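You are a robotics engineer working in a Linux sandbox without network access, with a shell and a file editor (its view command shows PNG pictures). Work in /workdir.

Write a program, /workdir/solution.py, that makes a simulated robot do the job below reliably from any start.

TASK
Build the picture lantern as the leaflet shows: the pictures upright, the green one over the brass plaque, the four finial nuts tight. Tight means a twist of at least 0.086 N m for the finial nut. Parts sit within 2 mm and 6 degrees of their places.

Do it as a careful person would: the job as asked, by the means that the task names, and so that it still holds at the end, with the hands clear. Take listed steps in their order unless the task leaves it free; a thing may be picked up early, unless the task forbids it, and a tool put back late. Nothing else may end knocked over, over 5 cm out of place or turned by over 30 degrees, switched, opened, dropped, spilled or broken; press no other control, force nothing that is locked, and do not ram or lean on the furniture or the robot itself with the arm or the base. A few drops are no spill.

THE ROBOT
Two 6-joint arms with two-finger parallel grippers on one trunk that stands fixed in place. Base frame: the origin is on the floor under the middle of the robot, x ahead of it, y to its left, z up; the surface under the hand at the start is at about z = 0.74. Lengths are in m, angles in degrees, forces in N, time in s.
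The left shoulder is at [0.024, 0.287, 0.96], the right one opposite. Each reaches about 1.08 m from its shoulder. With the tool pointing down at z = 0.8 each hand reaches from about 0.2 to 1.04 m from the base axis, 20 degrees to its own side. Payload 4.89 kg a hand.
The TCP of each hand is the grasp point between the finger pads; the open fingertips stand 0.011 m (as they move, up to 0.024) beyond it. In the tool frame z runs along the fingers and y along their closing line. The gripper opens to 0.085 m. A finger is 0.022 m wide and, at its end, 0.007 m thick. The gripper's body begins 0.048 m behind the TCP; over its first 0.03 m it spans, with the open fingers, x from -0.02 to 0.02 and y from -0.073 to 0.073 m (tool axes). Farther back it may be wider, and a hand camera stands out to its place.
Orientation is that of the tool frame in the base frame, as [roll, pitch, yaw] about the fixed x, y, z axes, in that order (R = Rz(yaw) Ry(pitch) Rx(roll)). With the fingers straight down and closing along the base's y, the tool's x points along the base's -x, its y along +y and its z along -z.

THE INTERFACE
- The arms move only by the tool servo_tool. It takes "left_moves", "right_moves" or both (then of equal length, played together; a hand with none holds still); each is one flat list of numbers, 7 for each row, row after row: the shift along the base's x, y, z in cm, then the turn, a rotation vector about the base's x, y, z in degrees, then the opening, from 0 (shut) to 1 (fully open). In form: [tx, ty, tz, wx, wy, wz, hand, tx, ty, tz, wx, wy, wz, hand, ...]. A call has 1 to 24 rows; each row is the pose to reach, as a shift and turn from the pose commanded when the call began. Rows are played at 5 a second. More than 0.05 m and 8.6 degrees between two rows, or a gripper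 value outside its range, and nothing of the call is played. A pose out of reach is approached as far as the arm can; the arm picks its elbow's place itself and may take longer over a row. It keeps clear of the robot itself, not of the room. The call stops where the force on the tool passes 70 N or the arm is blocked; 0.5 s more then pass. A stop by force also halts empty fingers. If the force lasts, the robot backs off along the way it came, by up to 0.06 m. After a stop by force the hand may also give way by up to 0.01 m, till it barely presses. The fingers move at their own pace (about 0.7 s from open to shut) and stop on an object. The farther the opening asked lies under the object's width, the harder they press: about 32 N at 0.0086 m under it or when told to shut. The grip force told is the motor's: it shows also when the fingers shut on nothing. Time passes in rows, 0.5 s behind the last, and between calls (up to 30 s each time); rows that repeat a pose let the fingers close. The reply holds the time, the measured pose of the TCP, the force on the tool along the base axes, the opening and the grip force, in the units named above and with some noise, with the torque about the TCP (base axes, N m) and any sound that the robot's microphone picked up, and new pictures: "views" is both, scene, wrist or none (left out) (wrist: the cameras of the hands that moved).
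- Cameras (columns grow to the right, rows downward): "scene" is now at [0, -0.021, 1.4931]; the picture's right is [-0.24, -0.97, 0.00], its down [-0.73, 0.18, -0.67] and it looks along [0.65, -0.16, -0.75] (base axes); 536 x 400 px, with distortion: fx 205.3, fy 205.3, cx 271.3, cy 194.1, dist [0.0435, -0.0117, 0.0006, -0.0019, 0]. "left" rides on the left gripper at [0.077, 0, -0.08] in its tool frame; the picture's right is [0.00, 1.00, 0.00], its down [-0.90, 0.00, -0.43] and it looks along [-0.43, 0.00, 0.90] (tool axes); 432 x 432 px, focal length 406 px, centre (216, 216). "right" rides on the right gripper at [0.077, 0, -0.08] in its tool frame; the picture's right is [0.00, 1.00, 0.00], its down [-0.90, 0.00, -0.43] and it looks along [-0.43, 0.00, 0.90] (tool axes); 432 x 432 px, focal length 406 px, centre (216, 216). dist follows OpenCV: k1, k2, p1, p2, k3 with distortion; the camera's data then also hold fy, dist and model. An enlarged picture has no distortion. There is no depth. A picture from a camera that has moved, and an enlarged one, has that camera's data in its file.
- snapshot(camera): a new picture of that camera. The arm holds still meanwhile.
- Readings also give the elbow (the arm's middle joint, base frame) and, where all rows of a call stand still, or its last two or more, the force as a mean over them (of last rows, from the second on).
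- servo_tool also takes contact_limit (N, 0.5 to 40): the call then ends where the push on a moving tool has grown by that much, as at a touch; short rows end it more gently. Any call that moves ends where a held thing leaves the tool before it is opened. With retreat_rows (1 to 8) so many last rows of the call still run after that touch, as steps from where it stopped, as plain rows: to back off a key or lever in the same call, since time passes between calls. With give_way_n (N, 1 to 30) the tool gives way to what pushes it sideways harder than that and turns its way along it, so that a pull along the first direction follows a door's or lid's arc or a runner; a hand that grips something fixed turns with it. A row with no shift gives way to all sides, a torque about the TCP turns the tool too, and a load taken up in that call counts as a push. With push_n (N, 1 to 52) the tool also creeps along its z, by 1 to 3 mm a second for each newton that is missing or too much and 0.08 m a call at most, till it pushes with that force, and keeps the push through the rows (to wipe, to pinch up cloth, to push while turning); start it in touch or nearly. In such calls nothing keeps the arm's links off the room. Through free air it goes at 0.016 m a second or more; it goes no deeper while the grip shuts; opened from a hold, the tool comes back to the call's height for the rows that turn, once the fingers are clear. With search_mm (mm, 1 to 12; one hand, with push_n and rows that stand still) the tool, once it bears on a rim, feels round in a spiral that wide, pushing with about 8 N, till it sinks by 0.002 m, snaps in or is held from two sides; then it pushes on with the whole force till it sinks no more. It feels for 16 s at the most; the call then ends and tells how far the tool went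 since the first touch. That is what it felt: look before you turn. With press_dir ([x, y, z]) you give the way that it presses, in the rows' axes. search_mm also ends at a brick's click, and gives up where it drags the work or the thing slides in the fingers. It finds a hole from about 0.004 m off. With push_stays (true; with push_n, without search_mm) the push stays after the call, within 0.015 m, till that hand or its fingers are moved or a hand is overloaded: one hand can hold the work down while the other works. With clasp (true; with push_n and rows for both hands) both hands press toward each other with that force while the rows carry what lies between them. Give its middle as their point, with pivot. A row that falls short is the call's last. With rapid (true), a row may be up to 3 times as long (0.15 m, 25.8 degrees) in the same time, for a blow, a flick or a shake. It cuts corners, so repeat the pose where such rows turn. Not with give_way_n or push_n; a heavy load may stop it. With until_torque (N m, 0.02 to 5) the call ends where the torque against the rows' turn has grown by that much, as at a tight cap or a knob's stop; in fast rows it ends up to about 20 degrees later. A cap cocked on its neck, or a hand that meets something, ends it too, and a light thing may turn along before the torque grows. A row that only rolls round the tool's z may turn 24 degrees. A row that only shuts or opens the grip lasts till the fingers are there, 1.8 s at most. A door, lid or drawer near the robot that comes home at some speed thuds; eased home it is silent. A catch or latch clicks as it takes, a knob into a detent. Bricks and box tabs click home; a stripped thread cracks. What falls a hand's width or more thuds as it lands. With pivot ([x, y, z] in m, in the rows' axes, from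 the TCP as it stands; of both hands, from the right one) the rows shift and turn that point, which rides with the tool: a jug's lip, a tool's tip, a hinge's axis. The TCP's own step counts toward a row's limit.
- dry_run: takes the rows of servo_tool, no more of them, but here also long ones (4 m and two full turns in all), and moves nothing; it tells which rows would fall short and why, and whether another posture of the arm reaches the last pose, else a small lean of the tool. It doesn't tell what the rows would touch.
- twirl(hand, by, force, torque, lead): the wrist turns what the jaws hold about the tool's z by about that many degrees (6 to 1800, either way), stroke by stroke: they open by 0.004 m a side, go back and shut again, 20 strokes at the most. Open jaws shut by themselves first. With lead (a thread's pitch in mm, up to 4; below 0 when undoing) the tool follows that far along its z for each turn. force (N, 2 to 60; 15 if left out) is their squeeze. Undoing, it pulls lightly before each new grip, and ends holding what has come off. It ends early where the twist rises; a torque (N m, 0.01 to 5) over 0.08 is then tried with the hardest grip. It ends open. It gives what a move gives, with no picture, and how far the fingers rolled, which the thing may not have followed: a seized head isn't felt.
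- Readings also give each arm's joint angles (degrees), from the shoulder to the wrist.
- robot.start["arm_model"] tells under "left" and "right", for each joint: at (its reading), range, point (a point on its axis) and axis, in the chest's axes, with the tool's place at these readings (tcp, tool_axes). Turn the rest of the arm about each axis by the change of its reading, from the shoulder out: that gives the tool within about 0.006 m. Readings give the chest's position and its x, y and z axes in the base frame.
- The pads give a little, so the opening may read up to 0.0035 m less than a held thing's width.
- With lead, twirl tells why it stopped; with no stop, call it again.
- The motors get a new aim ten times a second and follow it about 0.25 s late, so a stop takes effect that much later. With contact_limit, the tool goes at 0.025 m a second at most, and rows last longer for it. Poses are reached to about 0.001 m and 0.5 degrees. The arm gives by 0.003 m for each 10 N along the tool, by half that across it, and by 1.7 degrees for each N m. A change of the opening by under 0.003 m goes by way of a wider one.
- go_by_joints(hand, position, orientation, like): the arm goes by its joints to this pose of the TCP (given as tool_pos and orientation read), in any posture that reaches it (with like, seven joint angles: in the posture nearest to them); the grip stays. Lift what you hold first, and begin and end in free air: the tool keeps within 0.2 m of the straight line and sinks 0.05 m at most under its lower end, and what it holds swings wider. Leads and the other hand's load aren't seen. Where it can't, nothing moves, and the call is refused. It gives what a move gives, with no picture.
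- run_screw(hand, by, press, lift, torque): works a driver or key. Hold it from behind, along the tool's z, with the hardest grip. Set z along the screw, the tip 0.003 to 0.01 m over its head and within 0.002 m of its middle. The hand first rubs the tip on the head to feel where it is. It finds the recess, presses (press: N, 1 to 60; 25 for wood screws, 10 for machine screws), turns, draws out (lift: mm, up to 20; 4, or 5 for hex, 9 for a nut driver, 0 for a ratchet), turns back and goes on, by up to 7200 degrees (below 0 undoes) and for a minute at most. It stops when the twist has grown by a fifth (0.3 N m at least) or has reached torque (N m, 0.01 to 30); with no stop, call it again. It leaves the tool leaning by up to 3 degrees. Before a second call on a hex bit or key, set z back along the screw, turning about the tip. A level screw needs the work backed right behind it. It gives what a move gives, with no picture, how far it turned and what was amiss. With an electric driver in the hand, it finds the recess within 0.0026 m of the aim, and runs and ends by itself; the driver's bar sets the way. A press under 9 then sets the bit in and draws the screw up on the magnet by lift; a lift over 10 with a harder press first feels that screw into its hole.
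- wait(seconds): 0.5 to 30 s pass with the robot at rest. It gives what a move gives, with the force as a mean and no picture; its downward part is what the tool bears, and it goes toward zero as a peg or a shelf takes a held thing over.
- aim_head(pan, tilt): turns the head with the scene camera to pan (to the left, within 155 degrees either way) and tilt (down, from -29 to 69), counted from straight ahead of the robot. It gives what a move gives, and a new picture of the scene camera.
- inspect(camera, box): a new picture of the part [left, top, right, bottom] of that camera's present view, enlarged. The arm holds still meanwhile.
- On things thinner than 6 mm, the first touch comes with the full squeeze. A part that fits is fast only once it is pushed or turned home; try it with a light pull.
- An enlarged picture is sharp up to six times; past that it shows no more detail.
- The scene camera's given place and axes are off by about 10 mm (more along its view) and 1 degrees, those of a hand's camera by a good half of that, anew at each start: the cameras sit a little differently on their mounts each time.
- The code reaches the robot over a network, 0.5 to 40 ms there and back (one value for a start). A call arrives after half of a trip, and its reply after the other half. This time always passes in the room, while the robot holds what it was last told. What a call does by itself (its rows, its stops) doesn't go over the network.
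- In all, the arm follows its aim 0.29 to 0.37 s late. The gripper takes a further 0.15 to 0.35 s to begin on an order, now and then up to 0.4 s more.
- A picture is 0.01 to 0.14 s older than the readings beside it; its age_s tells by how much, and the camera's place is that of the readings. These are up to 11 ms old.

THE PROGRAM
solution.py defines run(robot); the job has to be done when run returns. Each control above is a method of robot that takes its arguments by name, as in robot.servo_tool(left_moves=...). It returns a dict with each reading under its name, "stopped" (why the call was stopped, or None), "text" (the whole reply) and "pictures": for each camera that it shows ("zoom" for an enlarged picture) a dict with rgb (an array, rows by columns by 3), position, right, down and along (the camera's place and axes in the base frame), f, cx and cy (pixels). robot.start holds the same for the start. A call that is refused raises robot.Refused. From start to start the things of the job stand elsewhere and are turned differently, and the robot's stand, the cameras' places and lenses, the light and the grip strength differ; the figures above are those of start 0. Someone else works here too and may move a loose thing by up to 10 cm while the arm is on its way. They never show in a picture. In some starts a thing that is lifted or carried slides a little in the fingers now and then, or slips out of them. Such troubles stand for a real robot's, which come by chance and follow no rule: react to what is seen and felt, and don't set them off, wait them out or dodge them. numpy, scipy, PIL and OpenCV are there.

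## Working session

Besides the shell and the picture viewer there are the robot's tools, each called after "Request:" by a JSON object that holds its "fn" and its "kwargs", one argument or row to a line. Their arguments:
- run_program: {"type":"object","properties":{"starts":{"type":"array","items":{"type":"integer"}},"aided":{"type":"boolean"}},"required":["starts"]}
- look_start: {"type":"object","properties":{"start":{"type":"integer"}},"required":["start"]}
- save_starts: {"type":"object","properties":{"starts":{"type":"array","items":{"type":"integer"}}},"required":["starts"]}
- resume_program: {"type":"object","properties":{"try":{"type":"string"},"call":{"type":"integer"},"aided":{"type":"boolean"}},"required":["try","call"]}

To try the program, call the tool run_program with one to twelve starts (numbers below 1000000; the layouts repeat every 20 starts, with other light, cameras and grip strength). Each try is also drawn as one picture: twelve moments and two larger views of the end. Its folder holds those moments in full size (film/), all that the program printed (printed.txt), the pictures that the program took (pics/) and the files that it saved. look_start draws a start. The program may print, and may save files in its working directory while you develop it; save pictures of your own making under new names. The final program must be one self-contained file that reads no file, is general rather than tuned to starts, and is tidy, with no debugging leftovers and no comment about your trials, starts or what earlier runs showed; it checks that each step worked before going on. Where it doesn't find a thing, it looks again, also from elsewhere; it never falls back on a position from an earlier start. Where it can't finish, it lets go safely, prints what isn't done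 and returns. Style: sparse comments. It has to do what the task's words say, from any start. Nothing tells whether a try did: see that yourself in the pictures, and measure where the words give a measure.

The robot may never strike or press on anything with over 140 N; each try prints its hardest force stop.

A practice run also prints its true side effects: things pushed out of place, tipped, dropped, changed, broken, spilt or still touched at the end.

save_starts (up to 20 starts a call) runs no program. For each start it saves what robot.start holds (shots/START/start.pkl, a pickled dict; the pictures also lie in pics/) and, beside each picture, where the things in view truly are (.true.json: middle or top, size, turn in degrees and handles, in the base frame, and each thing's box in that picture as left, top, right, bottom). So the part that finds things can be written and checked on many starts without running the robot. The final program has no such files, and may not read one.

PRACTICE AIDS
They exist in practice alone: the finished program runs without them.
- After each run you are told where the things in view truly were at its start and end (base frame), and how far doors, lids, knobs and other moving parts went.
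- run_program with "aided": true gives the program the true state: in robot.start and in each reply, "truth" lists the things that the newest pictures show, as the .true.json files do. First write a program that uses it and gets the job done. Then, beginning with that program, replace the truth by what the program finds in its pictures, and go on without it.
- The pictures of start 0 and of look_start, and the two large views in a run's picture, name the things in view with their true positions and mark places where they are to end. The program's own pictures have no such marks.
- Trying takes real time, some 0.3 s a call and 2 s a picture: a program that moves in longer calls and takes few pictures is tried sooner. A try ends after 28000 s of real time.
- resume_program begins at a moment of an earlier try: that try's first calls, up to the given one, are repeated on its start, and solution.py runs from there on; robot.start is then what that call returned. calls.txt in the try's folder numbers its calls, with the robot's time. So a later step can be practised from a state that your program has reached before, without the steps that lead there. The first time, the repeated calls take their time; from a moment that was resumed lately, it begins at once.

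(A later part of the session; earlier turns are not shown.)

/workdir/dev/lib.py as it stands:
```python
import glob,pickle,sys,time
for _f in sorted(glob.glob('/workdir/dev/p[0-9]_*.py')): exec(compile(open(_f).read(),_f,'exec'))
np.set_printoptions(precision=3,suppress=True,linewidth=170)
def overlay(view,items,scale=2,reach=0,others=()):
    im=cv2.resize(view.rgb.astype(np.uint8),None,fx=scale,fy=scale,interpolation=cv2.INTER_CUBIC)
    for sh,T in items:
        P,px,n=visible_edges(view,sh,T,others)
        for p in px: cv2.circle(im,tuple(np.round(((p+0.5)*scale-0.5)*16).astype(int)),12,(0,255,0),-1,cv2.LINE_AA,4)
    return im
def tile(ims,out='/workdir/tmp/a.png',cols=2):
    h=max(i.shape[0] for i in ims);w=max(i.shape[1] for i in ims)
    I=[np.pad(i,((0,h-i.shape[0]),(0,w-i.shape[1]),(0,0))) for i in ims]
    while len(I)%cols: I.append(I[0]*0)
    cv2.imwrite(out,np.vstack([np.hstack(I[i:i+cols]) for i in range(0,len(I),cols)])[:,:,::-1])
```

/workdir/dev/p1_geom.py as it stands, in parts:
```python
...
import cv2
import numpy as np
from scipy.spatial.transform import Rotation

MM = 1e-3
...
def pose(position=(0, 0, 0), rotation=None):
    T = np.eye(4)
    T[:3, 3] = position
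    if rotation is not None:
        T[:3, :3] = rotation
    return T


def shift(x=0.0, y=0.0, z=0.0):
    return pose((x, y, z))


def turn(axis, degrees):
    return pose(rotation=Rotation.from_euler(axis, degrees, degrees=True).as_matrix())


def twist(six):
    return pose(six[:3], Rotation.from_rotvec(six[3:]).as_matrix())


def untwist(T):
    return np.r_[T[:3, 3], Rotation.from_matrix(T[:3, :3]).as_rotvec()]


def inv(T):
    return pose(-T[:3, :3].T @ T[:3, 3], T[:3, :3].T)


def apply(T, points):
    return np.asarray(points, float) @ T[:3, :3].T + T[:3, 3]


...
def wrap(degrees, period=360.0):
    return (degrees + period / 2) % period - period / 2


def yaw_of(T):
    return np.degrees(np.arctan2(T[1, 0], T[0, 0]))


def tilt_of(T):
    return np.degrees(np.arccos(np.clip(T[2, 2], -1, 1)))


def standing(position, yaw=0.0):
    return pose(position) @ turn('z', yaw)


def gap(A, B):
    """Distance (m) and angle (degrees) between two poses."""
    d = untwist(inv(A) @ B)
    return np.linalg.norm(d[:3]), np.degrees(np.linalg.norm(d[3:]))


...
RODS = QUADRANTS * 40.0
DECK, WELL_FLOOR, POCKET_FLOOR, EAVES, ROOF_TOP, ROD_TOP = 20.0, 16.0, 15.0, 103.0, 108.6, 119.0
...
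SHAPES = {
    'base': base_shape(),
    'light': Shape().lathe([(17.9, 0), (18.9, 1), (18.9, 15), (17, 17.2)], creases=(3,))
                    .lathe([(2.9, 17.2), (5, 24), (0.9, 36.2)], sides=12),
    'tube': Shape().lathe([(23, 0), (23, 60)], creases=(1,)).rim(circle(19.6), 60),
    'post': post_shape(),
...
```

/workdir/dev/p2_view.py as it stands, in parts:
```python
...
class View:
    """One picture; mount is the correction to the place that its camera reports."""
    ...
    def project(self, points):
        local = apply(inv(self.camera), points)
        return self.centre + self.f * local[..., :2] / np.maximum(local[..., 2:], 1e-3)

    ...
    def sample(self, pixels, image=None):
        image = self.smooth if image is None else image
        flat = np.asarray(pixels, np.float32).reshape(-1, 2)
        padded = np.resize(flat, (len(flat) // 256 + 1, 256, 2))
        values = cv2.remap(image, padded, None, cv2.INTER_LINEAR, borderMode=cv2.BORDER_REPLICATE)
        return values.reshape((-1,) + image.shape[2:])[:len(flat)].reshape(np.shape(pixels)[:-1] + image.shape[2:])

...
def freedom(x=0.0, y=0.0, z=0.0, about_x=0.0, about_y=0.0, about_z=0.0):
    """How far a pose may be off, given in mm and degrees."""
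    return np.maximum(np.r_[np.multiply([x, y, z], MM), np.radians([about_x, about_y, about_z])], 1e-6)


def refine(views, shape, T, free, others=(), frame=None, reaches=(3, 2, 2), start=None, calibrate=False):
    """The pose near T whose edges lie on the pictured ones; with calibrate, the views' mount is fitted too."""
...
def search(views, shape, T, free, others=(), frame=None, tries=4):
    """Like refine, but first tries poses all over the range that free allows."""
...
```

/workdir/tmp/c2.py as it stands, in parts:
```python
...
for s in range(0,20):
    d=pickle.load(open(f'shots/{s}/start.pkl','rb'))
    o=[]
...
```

View /workdir/tmp/a.png

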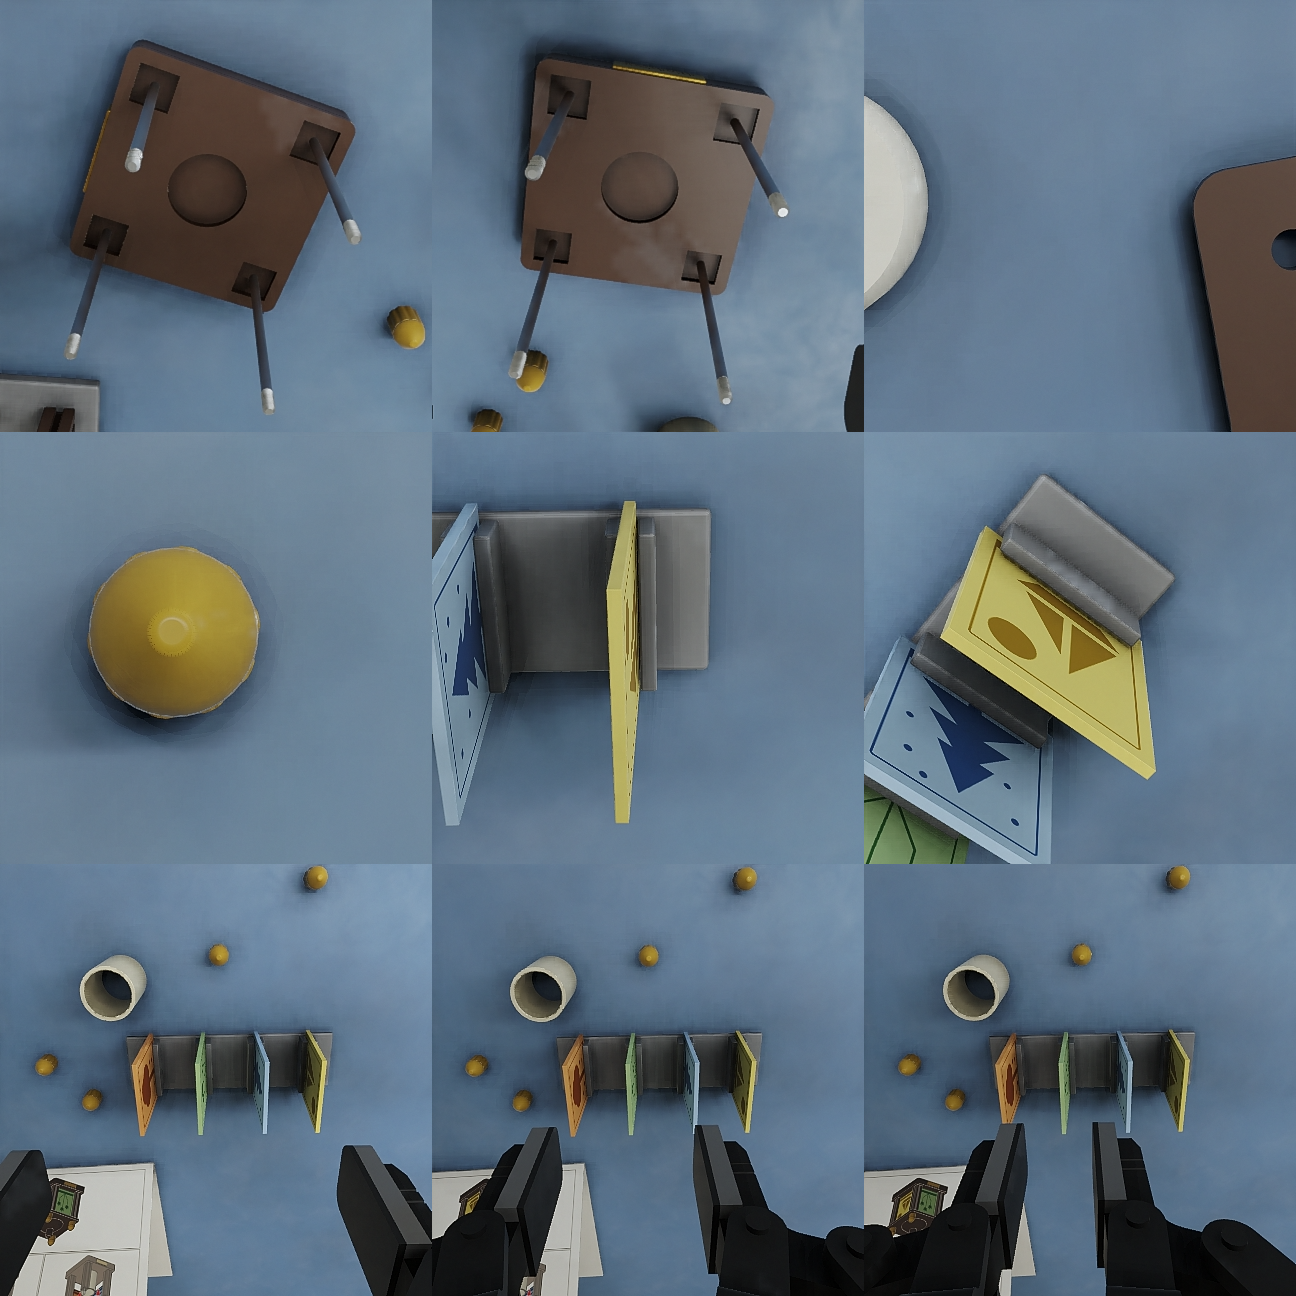

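```bash
cd /workdir; cat runs/007_start9/calls.txt | head -8; cat runs/007_start9/printed.txt | head -30; cat runs/007_start9/steps.txt | tail -5; ls runs/007_start9 runs/007_start9/film | head -40; python3 - <<'E'
import pickle
s=pickle.load(open('shots/3/start.pkl','rb'))
print(s.keys()); print(s['text']); print({k:v for k,v in s['pictures']['scene'].items() if k!='rgb'}); print(s['arm_model']['left'])
E
```

```text
1 2.2 s servo_tool
2 3.3 s servo_tool
3 4.3 s servo_tool
4 5.4 s servo_tool
5 6.4 s servo_tool
6 7.4 s servo_tool
7 8.5 s servo_tool
8 9.5 s servo_tool
[ 0.0  0.0 -9.0] got [ 0.1 -0.1 -8.4] 2.5
[  0.0   0.0 -12.0] got [  0.4  -0.1 -11.3] 3.4
[  0.0   0.0 -15.0] got [  0.4  -0.3 -14.3] 4.2
[  0.0   0.0 -18.0] got [  0.3  -0.2 -17.6] 5.0
, tilt: [3.5, 50.5]
runs/007_start9:
calls.txt
film
film.png
pics
printed.txt
solution.py
steps.txt

runs/007_start9/film:
00_0s.png
01_5s.png
02_16s.png
03_22s.png
04_27s.png
05_32s.png
06_45s.png
07_52s.png
08_59s.png
09_64s.png
10_75s.png
11_77s.png
dict_keys(['stopped', 'text', 'time_s', 'left_tool_pos', 'left_orientation', 'left_force', 'left_ft_torque', 'left_grip_width', 'left_finger_force', 'left_joint angles', 'left_elbow', 'right_tool_pos', 'right_orientation', 'right_force', 'right_ft_torque', 'right_grip_width', 'right_finger_force', 'right_joint angles', 'right_elbow', 'chest position', 'chest axes', 'head pan, tilt', 'pictures', 'arm_model'])
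time_s: 0.0
left_tool_pos: [0.6782, 0.2416, 0.9866]
left_orientation: [180.0, 0.0, -180.0]
left_force: [0.3, -0.8, 0.7]
left_ft_torque: [0.02, -0.02, -0.01]
left_grip_width: 0.0853
left_finger_force: 0.1
left_joint angles: [4.1, 21.8, 0.0, 86.9, 108.7, 90.0, 4.1]
left_elbow: [0.2165, 0.3987, 1.3523]
right_tool_pos: [0.5143, -0.2225, 1.0215]
right_orientation: [-180.0, 0.0, -180.0]
right_force: [-1.0, 0.2, 0.3]
right_ft_torque: [-0.02, 0.01, 0.01]
right_grip_width: 0.0853
right_finger_force: 0.1
right_joint angles: [7.8, 0.6, 0.0, 107.5, 108.1, 90.0, 7.8]
right_elbow: [0.0622, -0.4115, 1.3868]
chest position: [0.0001, 0.0001, 0.9602]
chest axes: [[1.0, 0.0, 0.0], [0.0, 1.0, 0.0], [0.0, 0.0, 1.0]]
head pan, tilt: [0.8, 47.7]
{'position': array([3.2000e-03, 1.3000e-03, 1.4941e+00]), 'right': array([ 0.0144, -0.9999,  0.    ]), 'down': array([-0.7395, -0.0107, -0.6731]), 'along': array([ 0.6731,  0.0097, -0.7395]), 'f': 207.0, 'cx': 271.3, 'cy': 194.1, 'fy': 207.1, 'dist': array([ 0.0435, -0.0117,  0.0006, -0.0019,  0.    ]), 'model': 'radial', 'age_s': 0.038}
{'at': [4.1, 21.85, 0.0, 86.87, 108.72, 90.0, 4.1], 'range': [[-170.0, 170.0], [-95.0, 112.0], [0.0, 0.0], [2.0, 164.0], [-66.0, 273.0], [-170.0, 170.0], [-175.0, 175.0]], 'point': [[0.06, 0.42, 0.0], [0.0501, 0.2824, 0.0], [0.0501, 0.2824, 0.0], [0.2173, 0.4017, 0.3945], [0.5876, 0.3752, 0.2687], [0.5785, 0.2485, 0.2687], [0.6782, 0.2414, 0.1687]], 'axis': [[0.0, 0.0, -1.0], [0.0714, 0.9974, 0.0], [0.0, 0.0, 0.0], [0.0714, 0.9974, 0.0], [-0.0714, -0.9974, 0.0], [0.9974, -0.0714, 0.0], [0.0, 0.0001, 1.0]], 'slides': [False, False, False, False, False, False, False], 'tcp': [0.6782, 0.2414, 0.0266], 'tool_axes': [[-1.0, 0.0, 0.0], [0.0, 1.0, -0.0001], [0.0, -0.0001, -1.0]]}
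```

```bash
cd /workdir; cat > tmp/v.py <<'E'
exec(open('/workdir/dev/lib.py').read())
ims=[]
for s in range(20):
    d=pickle.load(open(f'shots/{s}/start.pkl','rb')); p=d['pictures']['scene']
    xs=np.linspace(1.15,0.25,270); ys=np.linspace(0.65,-0.65,390)
    P=np.stack(np.broadcast_arrays(xs[:,None],ys[None],0.74),-1).reshape(-1,3)
    R=np.array([p['right'],p['down'],p['along']])
    loc=(P-p['position'])@R.T
    px,_=cv2.projectPoints(loc,np.zeros(3),np.zeros(3),np.array([[p['f'],0,p['cx']],[0,p.get('fy',p['f']),p['cy']],[0,0,1]]),np.array(p['dist'],float))
    im=cv2.remap(np.array(p['rgb'],np.uint8),px.reshape(270,390,2).astype(np.float32),None,cv2.INTER_CUBIC)
    for x in (0.8,0.9,1.0):
        r=int((1.15-x)*300); im[r,::6]=(255,0,0)
    cv2.putText(im,str(s),(5,20),0,0.7,(255,255,0),2)
    ims.append(im)
tile(ims,cols=4)
E
python3 tmp/v.py
```

```text
(no output)
```

View /workdir/tmp/a.png

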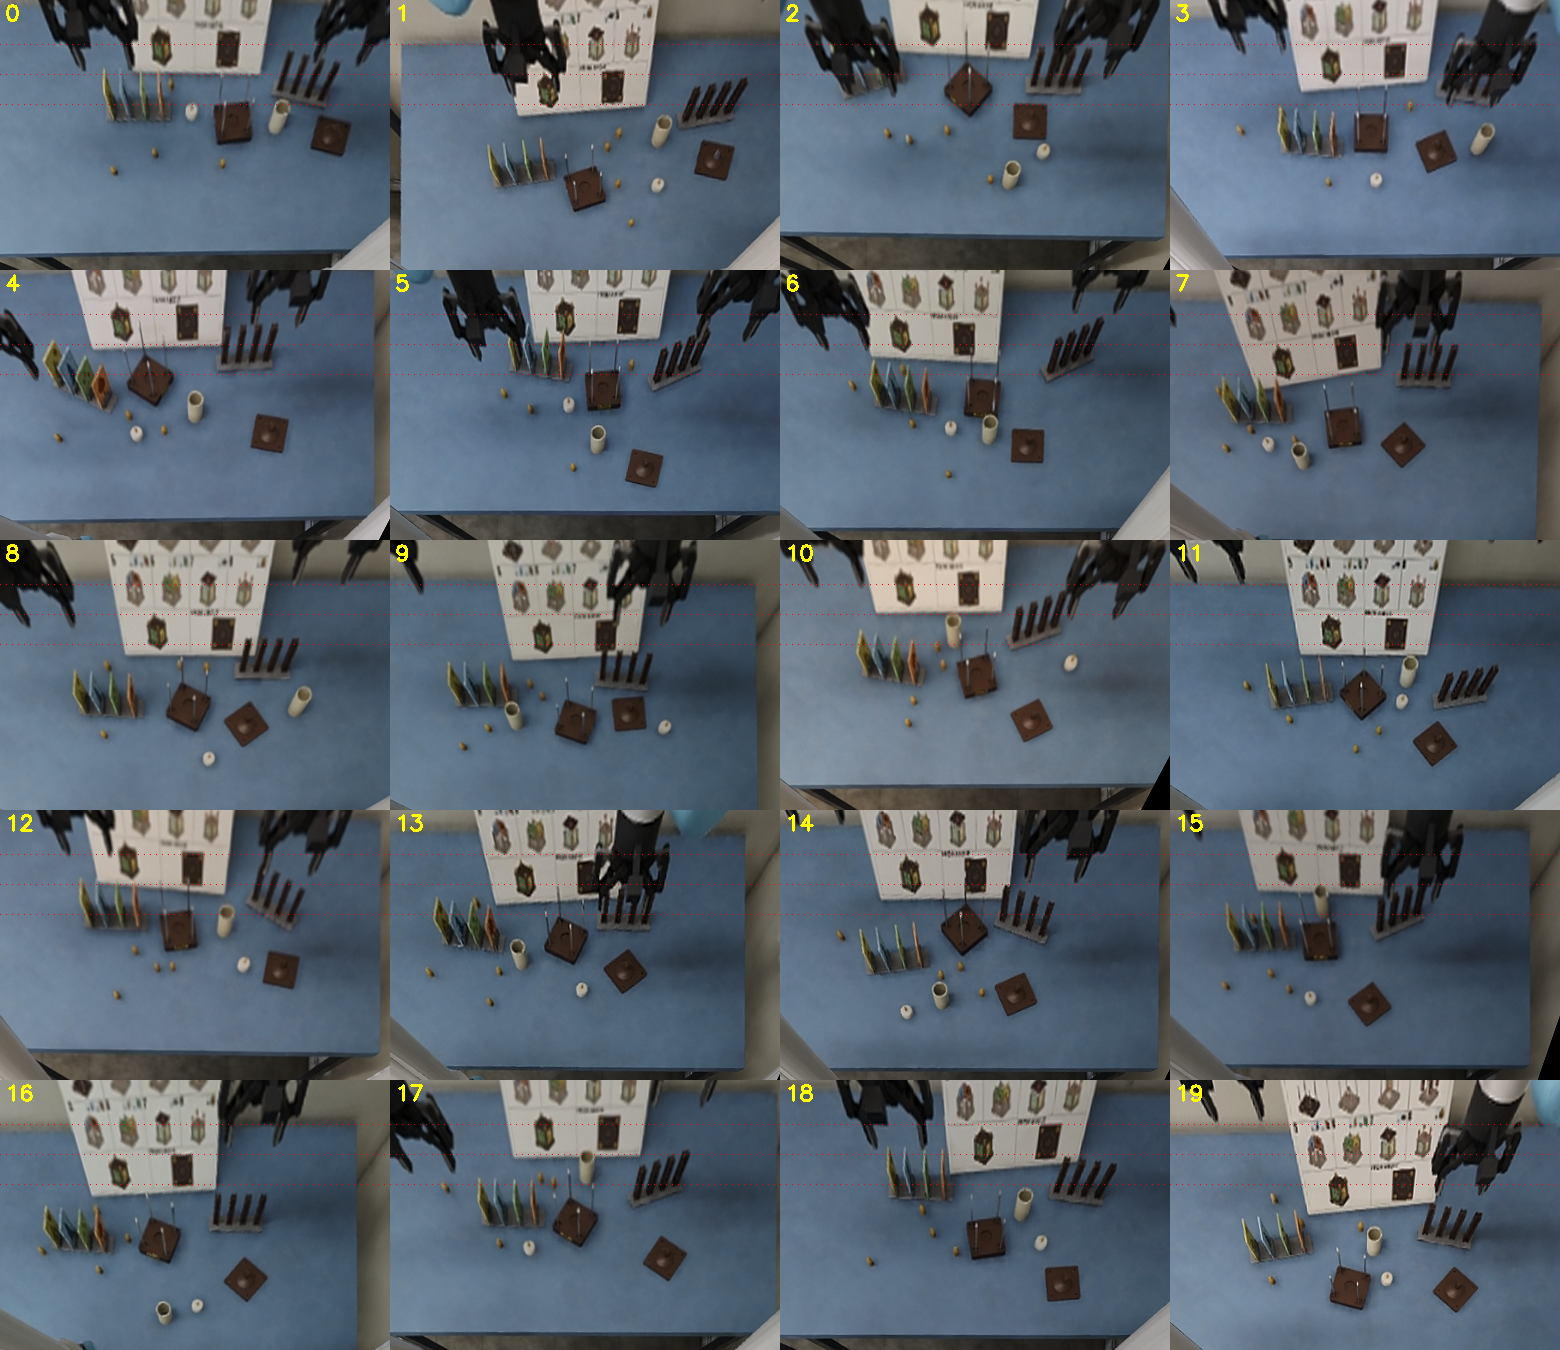

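```bash
cd /workdir; cat > dev/p3_arm.py <<'E'


# ---------------------------------------------------------------- one arm

CAMERA = pose((0.077, 0, -0.08), Rotation.from_euler('xyz', [-25.5, 0, 90], degrees=True).as_matrix())
DOWN = turn('y', 180)
FULL_OPENING = 0.085
METRES_PER_DEGREE = 0.005


class Trouble(Exception):
    pass


def pointing(position, yaw, lean=0.0):
    """A tool pose with the fingers down, leaning ahead by lean; at yaw 0 the camera is on the robot's side."""
    return standing(position, yaw) @ turn('y', -lean) @ DOWN


def looking(point, distance, yaw, lean=0.0):
    return pointing(point, yaw, lean) @ pose(-CAMERA[:3, 3] - distance * CAMERA[:3, 2])


def heading(tool):
    return np.degrees(np.arctan2(-tool[0, 1], tool[1, 1]))


def between(A, B, fractions):
    """Tool poses on the way from A to B; the wrist never turns by way of the back."""
    yaw_a, yaw_b = heading(A), heading(B)
    lean_a, lean_b = (pose(rotation=(turn('z', -yaw) @ T)[:3, :3]) for yaw, T in ((yaw_a, A), (yaw_b, B)))
    swing = untwist(inv(lean_a) @ lean_b)
    return [standing(A[:3, 3] + f * (B - A)[:3, 3], yaw_a + f * (yaw_b - yaw_a)) @ lean_a @ twist(f * swing) for f in fractions]


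def path(A, B, step=0.04, ease=True):
    """Rows from A to B; easing out lets the arm arrive without a left-over error."""
    distance, angle = gap(A, B)
    length = max(distance, (angle + abs(heading(B) - heading(A)) - abs(wrap(heading(B) - heading(A)))) * METRES_PER_DEGREE * 1.1,
                 abs(heading(B) - heading(A)) * METRES_PER_DEGREE, 1e-6)
    tail = [left for left in (0.024, 0.009, 0.003, 0.001) if ease and left < min(0.7 * length, step)]
    main = length - (tail[0] if tail else 0)
    marks = np.r_[np.linspace(0, main, int(np.ceil(main / step)) + 1)[1:], length - np.array(tail[1:] + [0] * bool(tail))]
    return between(A, B, marks / length)


class Arm:
    def __init__(self, robot, name):
        self.robot, self.name = robot, name
        self.side = 1 if name == 'left' else -1
        self.other = None
        self.lens = robot.start['pictures'][name]
        self.mount = np.eye(4)
        self.read(robot.start)
        self.aim = self.tool
        self.opening = min(self.width, FULL_OPENING)

    def read(self, reply):
        def reading(key):
            return np.array(reply[f'{self.name}_{key}'], float)

        self.tool = pose(reading('tool_pos'), Rotation.from_euler('xyz', reading('orientation'), degrees=True).as_matrix())
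        self.width = float(reading('grip_width'))
        self.force = reading('mean force' if f'{self.name}_mean force' in reply else 'force')
        self.torque = reading('ft_torque')

    def call(self, control, **arguments):
        reply = getattr(self.robot, control)(**arguments)
        self.read(reply)
        self.other.read(reply)
        return reply

    def rows(self, poses):
        shifts = [100 * (T - self.aim)[:3, 3] for T in poses]
        turns = [Rotation.from_matrix((T @ inv(self.aim))[:3, :3]).as_rotvec(degrees=True) for T in poses]
        return {f'{self.name}_moves': np.c_[shifts, turns, np.full(len(poses), self.opening / FULL_OPENING)].ravel().tolist()}

    def play(self, poses, **options):
        """Moves through the poses; False if something stopped the arm."""
        while poses:
            count = 1
            while count < min(24, len(poses)) and gap(self.aim, poses[count])[1] < 120:
                count += 1
            batch, poses = poses[:count], poses[count:]
            reply = self.call('servo_tool', **self.rows(batch), **options)
            if reply['stopped']:
                self.aim = self.tool
                return False
            self.aim = self.tool if 'push_n' in options or 'give_way_n' in options else batch[-1]
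        return True

    def go(self, *targets, step=0.04, **options):
        corners = [self.aim, *targets]
        rows = [T for a, b in zip(corners, corners[1:]) for T in path(a, b, step, ease=b is targets[-1])]
        return self.play(rows + rows[-1:], **options)

    def grip(self, opening):
        self.opening = float(np.clip(opening, 0, FULL_OPENING))
        self.play([self.aim] * 3)

    def view(self, picture):
        view = View(picture, self.mount)
        view.tool = pose(self.tool[:3, 3], view.reported[:3, :3] @ CAMERA[:3, :3].T)
        view.reported = view.tool @ CAMERA
        return view

    def look(self, points=None):
        """A picture, enlarged round the points if any are given."""
        if points is None:
            return self.view(self.robot.snapshot(camera=self.name)['pictures'][self.name])
        local = apply(inv(self.tool @ CAMERA @ self.mount), points)
        size = len(self.lens['rgb'])
        pixels = np.clip(self.lens['f'] * local[:, :2] / local[:, 2:] + (self.lens['cx'], self.lens['cy']), 0, size)
        side = int(np.clip(np.ptp(pixels, axis=0).max() + 8, size / 6, size))
        left, top = np.clip((pixels.min(0) + pixels.max(0) - side) / 2, 0, size - side).astype(int).tolist()
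        return self.view(self.robot.inspect(camera=self.name, box=[left, top, left + side, top + side])['pictures']['zoom'])
E
python3 - <<'E'
import re
p='/workdir/dev/p1_geom.py'
s=open(p).read()
s=s.replace("import numpy as np\n","import numpy as np\nfrom scipy.optimize import least_squares\n")
open(p,'w').write(s)
E
cat > dev/p4_calib.py <<'E'


def box_round(point, size):
    return point + np.vstack([np.eye(3), -np.eye(3)]) * size / 2


def calibrate(arm, base):
    """Finds how the hand's camera sits on its mount, from views of the base; gives the base's pose."""
    shape = SHAPES['base']
    marks = np.array([[*rod, z] for rod in RODS for z in (DECK, ROD_TOP)]) * MM
    views, sightings = [], []
    for yaw, lean, distance in ((0, 0, 0.34), (-45, 20, 0.30), (-85, 0, 0.30), (-40, -20, 0.30), (40, -20, 0.30), (85, 0, 0.30), (45, 20, 0.30)):
        arm.go(looking(apply(base, (0, 0, 0.055)), distance, yaw, lean))
        view = arm.look(apply(base, shape.corners * (1.2, 1.2, 1)))
        fit = search([view], shape, base, freedom(16, 16, 8, 1, 1, 3))
        print('calib', arm.name, yaw, lean, np.round(fit.score, 2), gap(arm.aim, arm.tool))
        if fit.score > 0.5:
            views.append(view)
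            sightings.append(view.project(apply(fit.T, marks)))

    def misses(x):
        for view in views:
            view.mount = arm.mount @ twist(x[:6])
        seen = [view.project(apply(base @ twist(x[6:]), marks)) - pixels for view, pixels in zip(views, sightings)]
        return np.r_[np.ravel(seen), x[9:11] * 2000]

    x = least_squares(misses, np.zeros(12), loss='soft_l1', x_scale=0.01).x
    print('rms', np.std(misses(x)))
    fit = refine(views, shape, base @ twist(x[6:]), freedom(5, 5, 5, 0.3, 0.3, 2), reaches=(3, 2, 2, 2), calibrate=True)
    arm.mount = views[0].mount
    print('mount', untwist(arm.mount) * [1000, 1000, 1000, 57.3, 57.3, 57.3], fit.T[:3, 3], yaw_of(fit.T), tilt_of(fit.T), fit.score)
    return fit.T
E
cat > dev/build.py <<'E'
import sys,glob,base64,pickle
# usage: build.py experiment.py [state.pkl]
src=''.join(open(f).read() for f in sorted(glob.glob('/workdir/dev/p[0-9]_*.py')))
if len(sys.argv)>1:
    src+='\n\n'+open('/workdir/dev/devtools.py').read()
    src+='\nSTATE=%r\n'%(base64.b64encode(open(sys.argv[2],'rb').read()) if len(sys.argv)>2 else None)
    src+=open(sys.argv[1]).read()
compile(src,'solution.py','exec')
open('/workdir/solution.py','w').write(src)
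print(len(src.splitlines()),'lines')
E
cat > dev/devtools.py <<'E'
import pickle, base64, builtins, time
np.set_printoptions(precision=4, suppress=True, linewidth=170)
_log = open('log.txt', 'w')
def print(*a):
    builtins.print(*a, file=_log, flush=True)
class Spy:
    """Counts calls and keeps the truth."""
    def __init__(self, robot, n=0):
        self._r = robot; self.start = robot.start; self.Refused = robot.Refused; self.n = n; self.last = robot.start
        self.truth = robot.start.get('truth'); self.verbose = False
    def __getattr__(self, name):
        f = getattr(self._r, name)
        def g(**k):
            r = f(**k); self.n += 1
            if 'time_s' in r: self.last = r
            if r.get('truth'): self.truth = r['truth']
            if r.get('stopped'): print('   [%d] %s stopped: %s' % (self.n, name, r['stopped']))
            extra = r.get('text', '').split('head pan')[-1].split('\n')[1:]
            extra = [e for e in extra if e.strip() and 'joints allow' not in e and 'truth' not in e[:8]]
            if extra and name not in ('inspect', 'snapshot'): print('   [%d] %s: %s' % (self.n, name, ' | '.join(extra)[:600]))
            return r
        return g
def true_pose(t):
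    T = standing((t['centre'][0], t['centre'][1], t['foot_top_z'][0]), t['yaw'])
    return T @ shift(y=0.001) if t['name'] == 'lantern base' else T
KEEP = []
def keep(tag, view, **k):
    KEEP.append(dict(tag=tag, rgb=view.rgb.astype(np.uint8), f=view.f, centre=view.centre, reported=view.reported, mount=view.mount, tool=view.tool, **k))
    pickle.dump(KEEP, open('views.pkl', 'wb'))
def load_state():
    return pickle.loads(base64.b64decode(STATE))
def fmt(T):
    return '%s mm %s deg' % (np.round(T[:3, 3] * 1000, 2), np.round(Rotation.from_matrix(T[:3, :3]).as_euler('xyz', degrees=True), 2))
E
cat > dev/x1.py <<'E'
def run(robot):
    robot = Spy(robot)
    L, R = Arm(robot, 'left'), Arm(robot, 'right'); L.other, R.other = R, L
    for a in (L, R):
        a.go(shift(z=1.08 - a.aim[2, 3]) @ a.aim, pointing((0.42, a.side * 0.42, 1.08), 0))
    r = robot.snapshot(camera='scene')
    truth = robot.truth
    print([t['name'] for t in truth])
    base = true_pose([t for t in truth if t['name'] == 'lantern base'][0])
    for a in (L, R):
        base = calibrate(a, base)
        a.go(shift(z=1.08 - a.aim[2, 3]) @ a.aim, pointing((0.42, a.side * 0.42, 1.08), 0))
    pickle.dump(dict(n=robot.n, base=base, truth=truth, mounts=(L.mount, R.mount), aims=(L.aim, R.aim)), open('state.pkl', 'wb'))
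    print('calls', robot.n)
    P = np.array([0.5, -0.1, 1.0])
    L.go(looking(P + (0, 0, 0.05), 0.42, -90, 55))
    print(gap(L.aim, L.tool))
    for yaw, op in ((0, 0.085), (90, 0.085), (90, 0.05), (90, 0.03), (90, 0.015), (45, 0.015), (-90, 0.004), (0, 0.018)):
        R.opening = op
        R.go(pointing(P, yaw)); R.grip(op)
        keep('g', L.look(box_round(P + (0, 0, 0.07), 0.25)), other=R.tool, width=R.width)
E
python3 dev/build.py dev/x1.py
```

```text
640 lines
```

Request:
{"fn": "run_program", "kwargs": {
  "starts": [9],
  "aided": true
}}

```text
start 9: the program ran to its end; ended at 103 s after 59 calls; force stops 0; side effects: none; picture: runs/008_start9/film.png
truly, at the start (base frame, m): lantern base middle [0.551, 0.02, 0.799], turned -20.0 degrees; battery tea light middle [0.539, -0.278, 0.758], turned 65.0 degrees; diffuser tube middle [0.554, 0.218, 0.77], turned 71.0 degrees; corner post middle [0.704, -0.068, 0.792], turned -95.0 degrees; corner post middle [0.7, -0.112, 0.792], turned -95.0 degrees; corner post middle [0.696, -0.157, 0.792], turned -95.0 degrees; corner post middle [0.692, -0.202, 0.792], turned -95.0 degrees; spring panel middle [0.64, 0.293, 0.786], turned 0.0 degrees; summer panel middle [0.639, 0.397, 0.786], turned 0.0 degrees; autumn panel middle [0.641, 0.241, 0.786], turned 0.0 degrees; winter panel middle [0.64, 0.348, 0.786], turned 0.0 degrees; lantern roof middle [0.588, -0.159, 0.76], turned 96.0 degrees; finial nut middle [0.531, 0.311, 0.752], turned -46.0 degrees; finial nut middle [0.469, 0.394, 0.752], turned -50.0 degrees; finial nut middle [0.639, 0.132, 0.752], turned -125.0 degrees; finial nut middle [0.68, 0.173, 0.752], turned 130.0 degrees
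truly, at the end (base frame, m): lantern base middle [0.551, 0.02, 0.799], turned -20.0 degrees; battery tea light middle [0.539, -0.278, 0.758], turned 65.0 degrees; diffuser tube middle [0.554, 0.218, 0.77], turned 71.0 degrees; corner post middle [0.704, -0.068, 0.792], turned -95.0 degrees; corner post middle [0.7, -0.112, 0.792], turned -95.0 degrees; corner post middle [0.696, -0.157, 0.792], turned -95.0 degrees; corner post middle [0.692, -0.202, 0.792], turned -95.0 degrees; spring panel middle [0.64, 0.293, 0.786], turned 0.0 degrees; summer panel middle [0.639, 0.397, 0.786], turned 0.0 degrees; autumn panel middle [0.641, 0.241, 0.786], turned 0.0 degrees; winter panel middle [0.64, 0.348, 0.786], turned 0.0 degrees; lantern roof middle [0.588, -0.159, 0.76], turned 96.0 degrees; finial nut middle [0.531, 0.311, 0.752], turned -46.0 degrees; finial nut middle [0.469, 0.394, 0.752], turned -50.0 degrees; finial nut middle [0.639, 0.132, 0.752], turned -125.0 degrees; finial nut middle [0.68, 0.173, 0.752], turned 130.0 degrees
```

```bash
cd /workdir; cat runs/008_start9/log.txt; tail -3 runs/008_start9/calls.txt; cat >> dev/lib.py <<'E'
def load_views(path):
    out=[]
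    for d in pickle.load(open(path,'rb')):
        v=View(dict(rgb=d['rgb'],f=d['f'],cx=d['centre'][0]+.5,cy=d['centre'][1]+.5,right=d['reported'][:3,0],down=d['reported'][:3,1],along=d['reported'][:3,2],position=d['reported'][:3,3]),d['mount'])
        v.tool=d['tool']; v.d=d; v.tag=d['tag']; out.append(v)
    return out
def fmt(T):
    return '%s mm %s deg' % (np.round(T[:3, 3] * 1000, 2), np.round(Rotation.from_matrix(T[:3, :3]).as_euler('xyz', degrees=True), 2))
E
cat > tmp/v.py <<'E'
exec(open('/workdir/dev/lib.py').read())
V=load_views('runs/008_start9/views.pkl')
for s in ('left','right'): print(untwist(pickle.load(open(f'tmp/m9_{s}_tc.pkl','rb')))*[1000, 1000, 1000, 57.3, 57.3, 57.3])
tile([v.rgb.astype(np.uint8) for v in V],cols=4)
E
python3 tmp/v.py
```

```text
['lantern base', 'battery tea light', 'diffuser tube', 'corner post', 'corner post', 'corner post', 'corner post', 'spring panel', 'summer panel', 'autumn panel', 'winter panel', 'lantern roof', 'finial nut', 'finial nut', 'finial nut', 'finial nut']
calib left 0 0 0.9 (np.float64(0.0009066836382665796), np.float64(1.2153297007003383e-14))
calib left -45 20 0.91 (np.float64(0.00029044646943561357), np.float64(0.28284264067555553))
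calib left -85 0 0.91 (np.float64(0.0007627697057016103), np.float64(0.30011623122817765))
calib left -40 -20 0.91 (np.float64(0.0004905204112201343), np.float64(0.27637791397293027))
calib left 40 -20 0.9 (np.float64(0.0004368031541674032), np.float64(0.22943049638053267))
calib left 85 0 0.91 (np.float64(0.0005716674619866169), np.float64(0.2828426406755761))
calib left 45 20 0.93 (np.float64(0.0007105999188716553), np.float64(0.4242638263899804))
rms 0.18095010271339704
mount [ 6.8942  4.012  -3.5353  0.2281  0.0058  0.8271] [0.5511 0.0206 0.7401] -19.670933694695314 0.020493634784993567 0.8946714018240576
calib right 0 0 0.9 (np.float64(0.0016221607469041137), np.float64(1.2153297007003381e-14))
calib right -45 20 0.89 (np.float64(0.0006091623304799604), np.float64(0.09999999999999244))
calib right -85 0 0.89 (np.float64(0.000394138891639242), np.float64(0.14142134726242292))
calib right -40 -20 0.89 (np.float64(0.0006571721927979517), np.float64(0.2828426406755514))
calib right 40 -20 0.89 (np.float64(0.0003374726498122077), np.float64(0.2713816116386144))
calib right 85 0 0.89 (np.float64(0.0010225331078533245), np.float64(0.2450201700651174))
calib right 45 20 0.93 (np.float64(0.0011523020750112566), np.float64(0.10000000000000422))
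rms 0.27656850174820974
mount [ 1.305  -2.1771  0.4683  0.32    0.4699  0.1252] [0.5512 0.0205 0.7399] -19.827706528220688 0.10312514382435833 0.8660107206590542
calls 33
(np.float64(0.00161670090959609), np.float64(0.29999999999999344))
57 101.8 s servo_tool
58 103.0 s servo_tool
59 103.1 s inspect
[ 6.977  3.445 -3.212  0.158 -0.012  0.807]
[ 0.734 -2.209  0.464  0.355  0.581  0.019]
```

View /workdir/tmp/a.png

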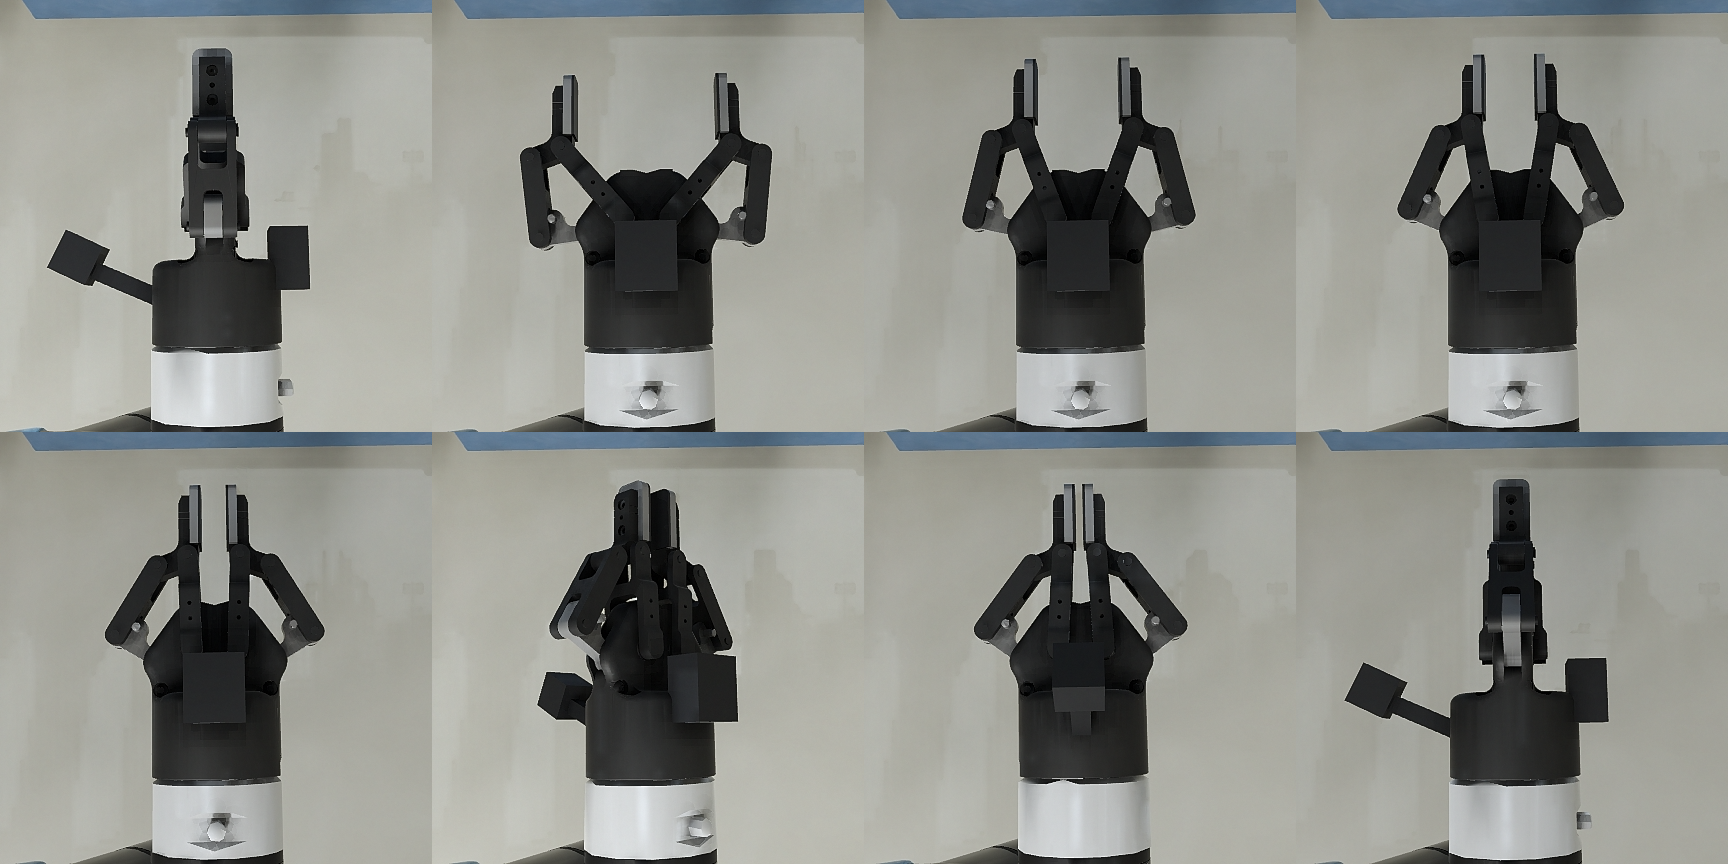

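```bash
cd /workdir; cat > tmp/v.py <<'E'
exec(open('/workdir/dev/lib.py').read())
V=load_views('runs/008_start9/views.pkl')
ims=[]
for i,ax in ((0,0),(1,1),(2,1),(4,1)):
    v=V[i]; T=v.d['other']
    u=np.arange(-110,110,0.33); z=np.arange(-190,30,0.33)
    P=np.zeros((len(z),len(u),3)); P[...,ax]=u[None]; P[...,2]=z[:,None]
    im=v.sample(v.project(apply(T,P.reshape(-1,3)*MM)),v.rgb).reshape(len(z),len(u),3)
    im=(255*(im/255)**0.6).astype(np.uint8)
    for k in range(-100,110,10):
        c=int((k+110)/.33); im[::(4 if k%50 else 1),c]=(255,0,0)
    for k in range(-180,30,10):
        c=int((k+190)/.33); im[c,::(4 if k%50 else 1)]=(255,0,0)
    cv2.putText(im,'w %.1f'%(v.d['width']*1000),(5,20),0,0.7,(0,0,255),2)
    ims.append(im)
tile(ims,cols=2)
E
python3 tmp/v.py
```

```text
(no output)
```

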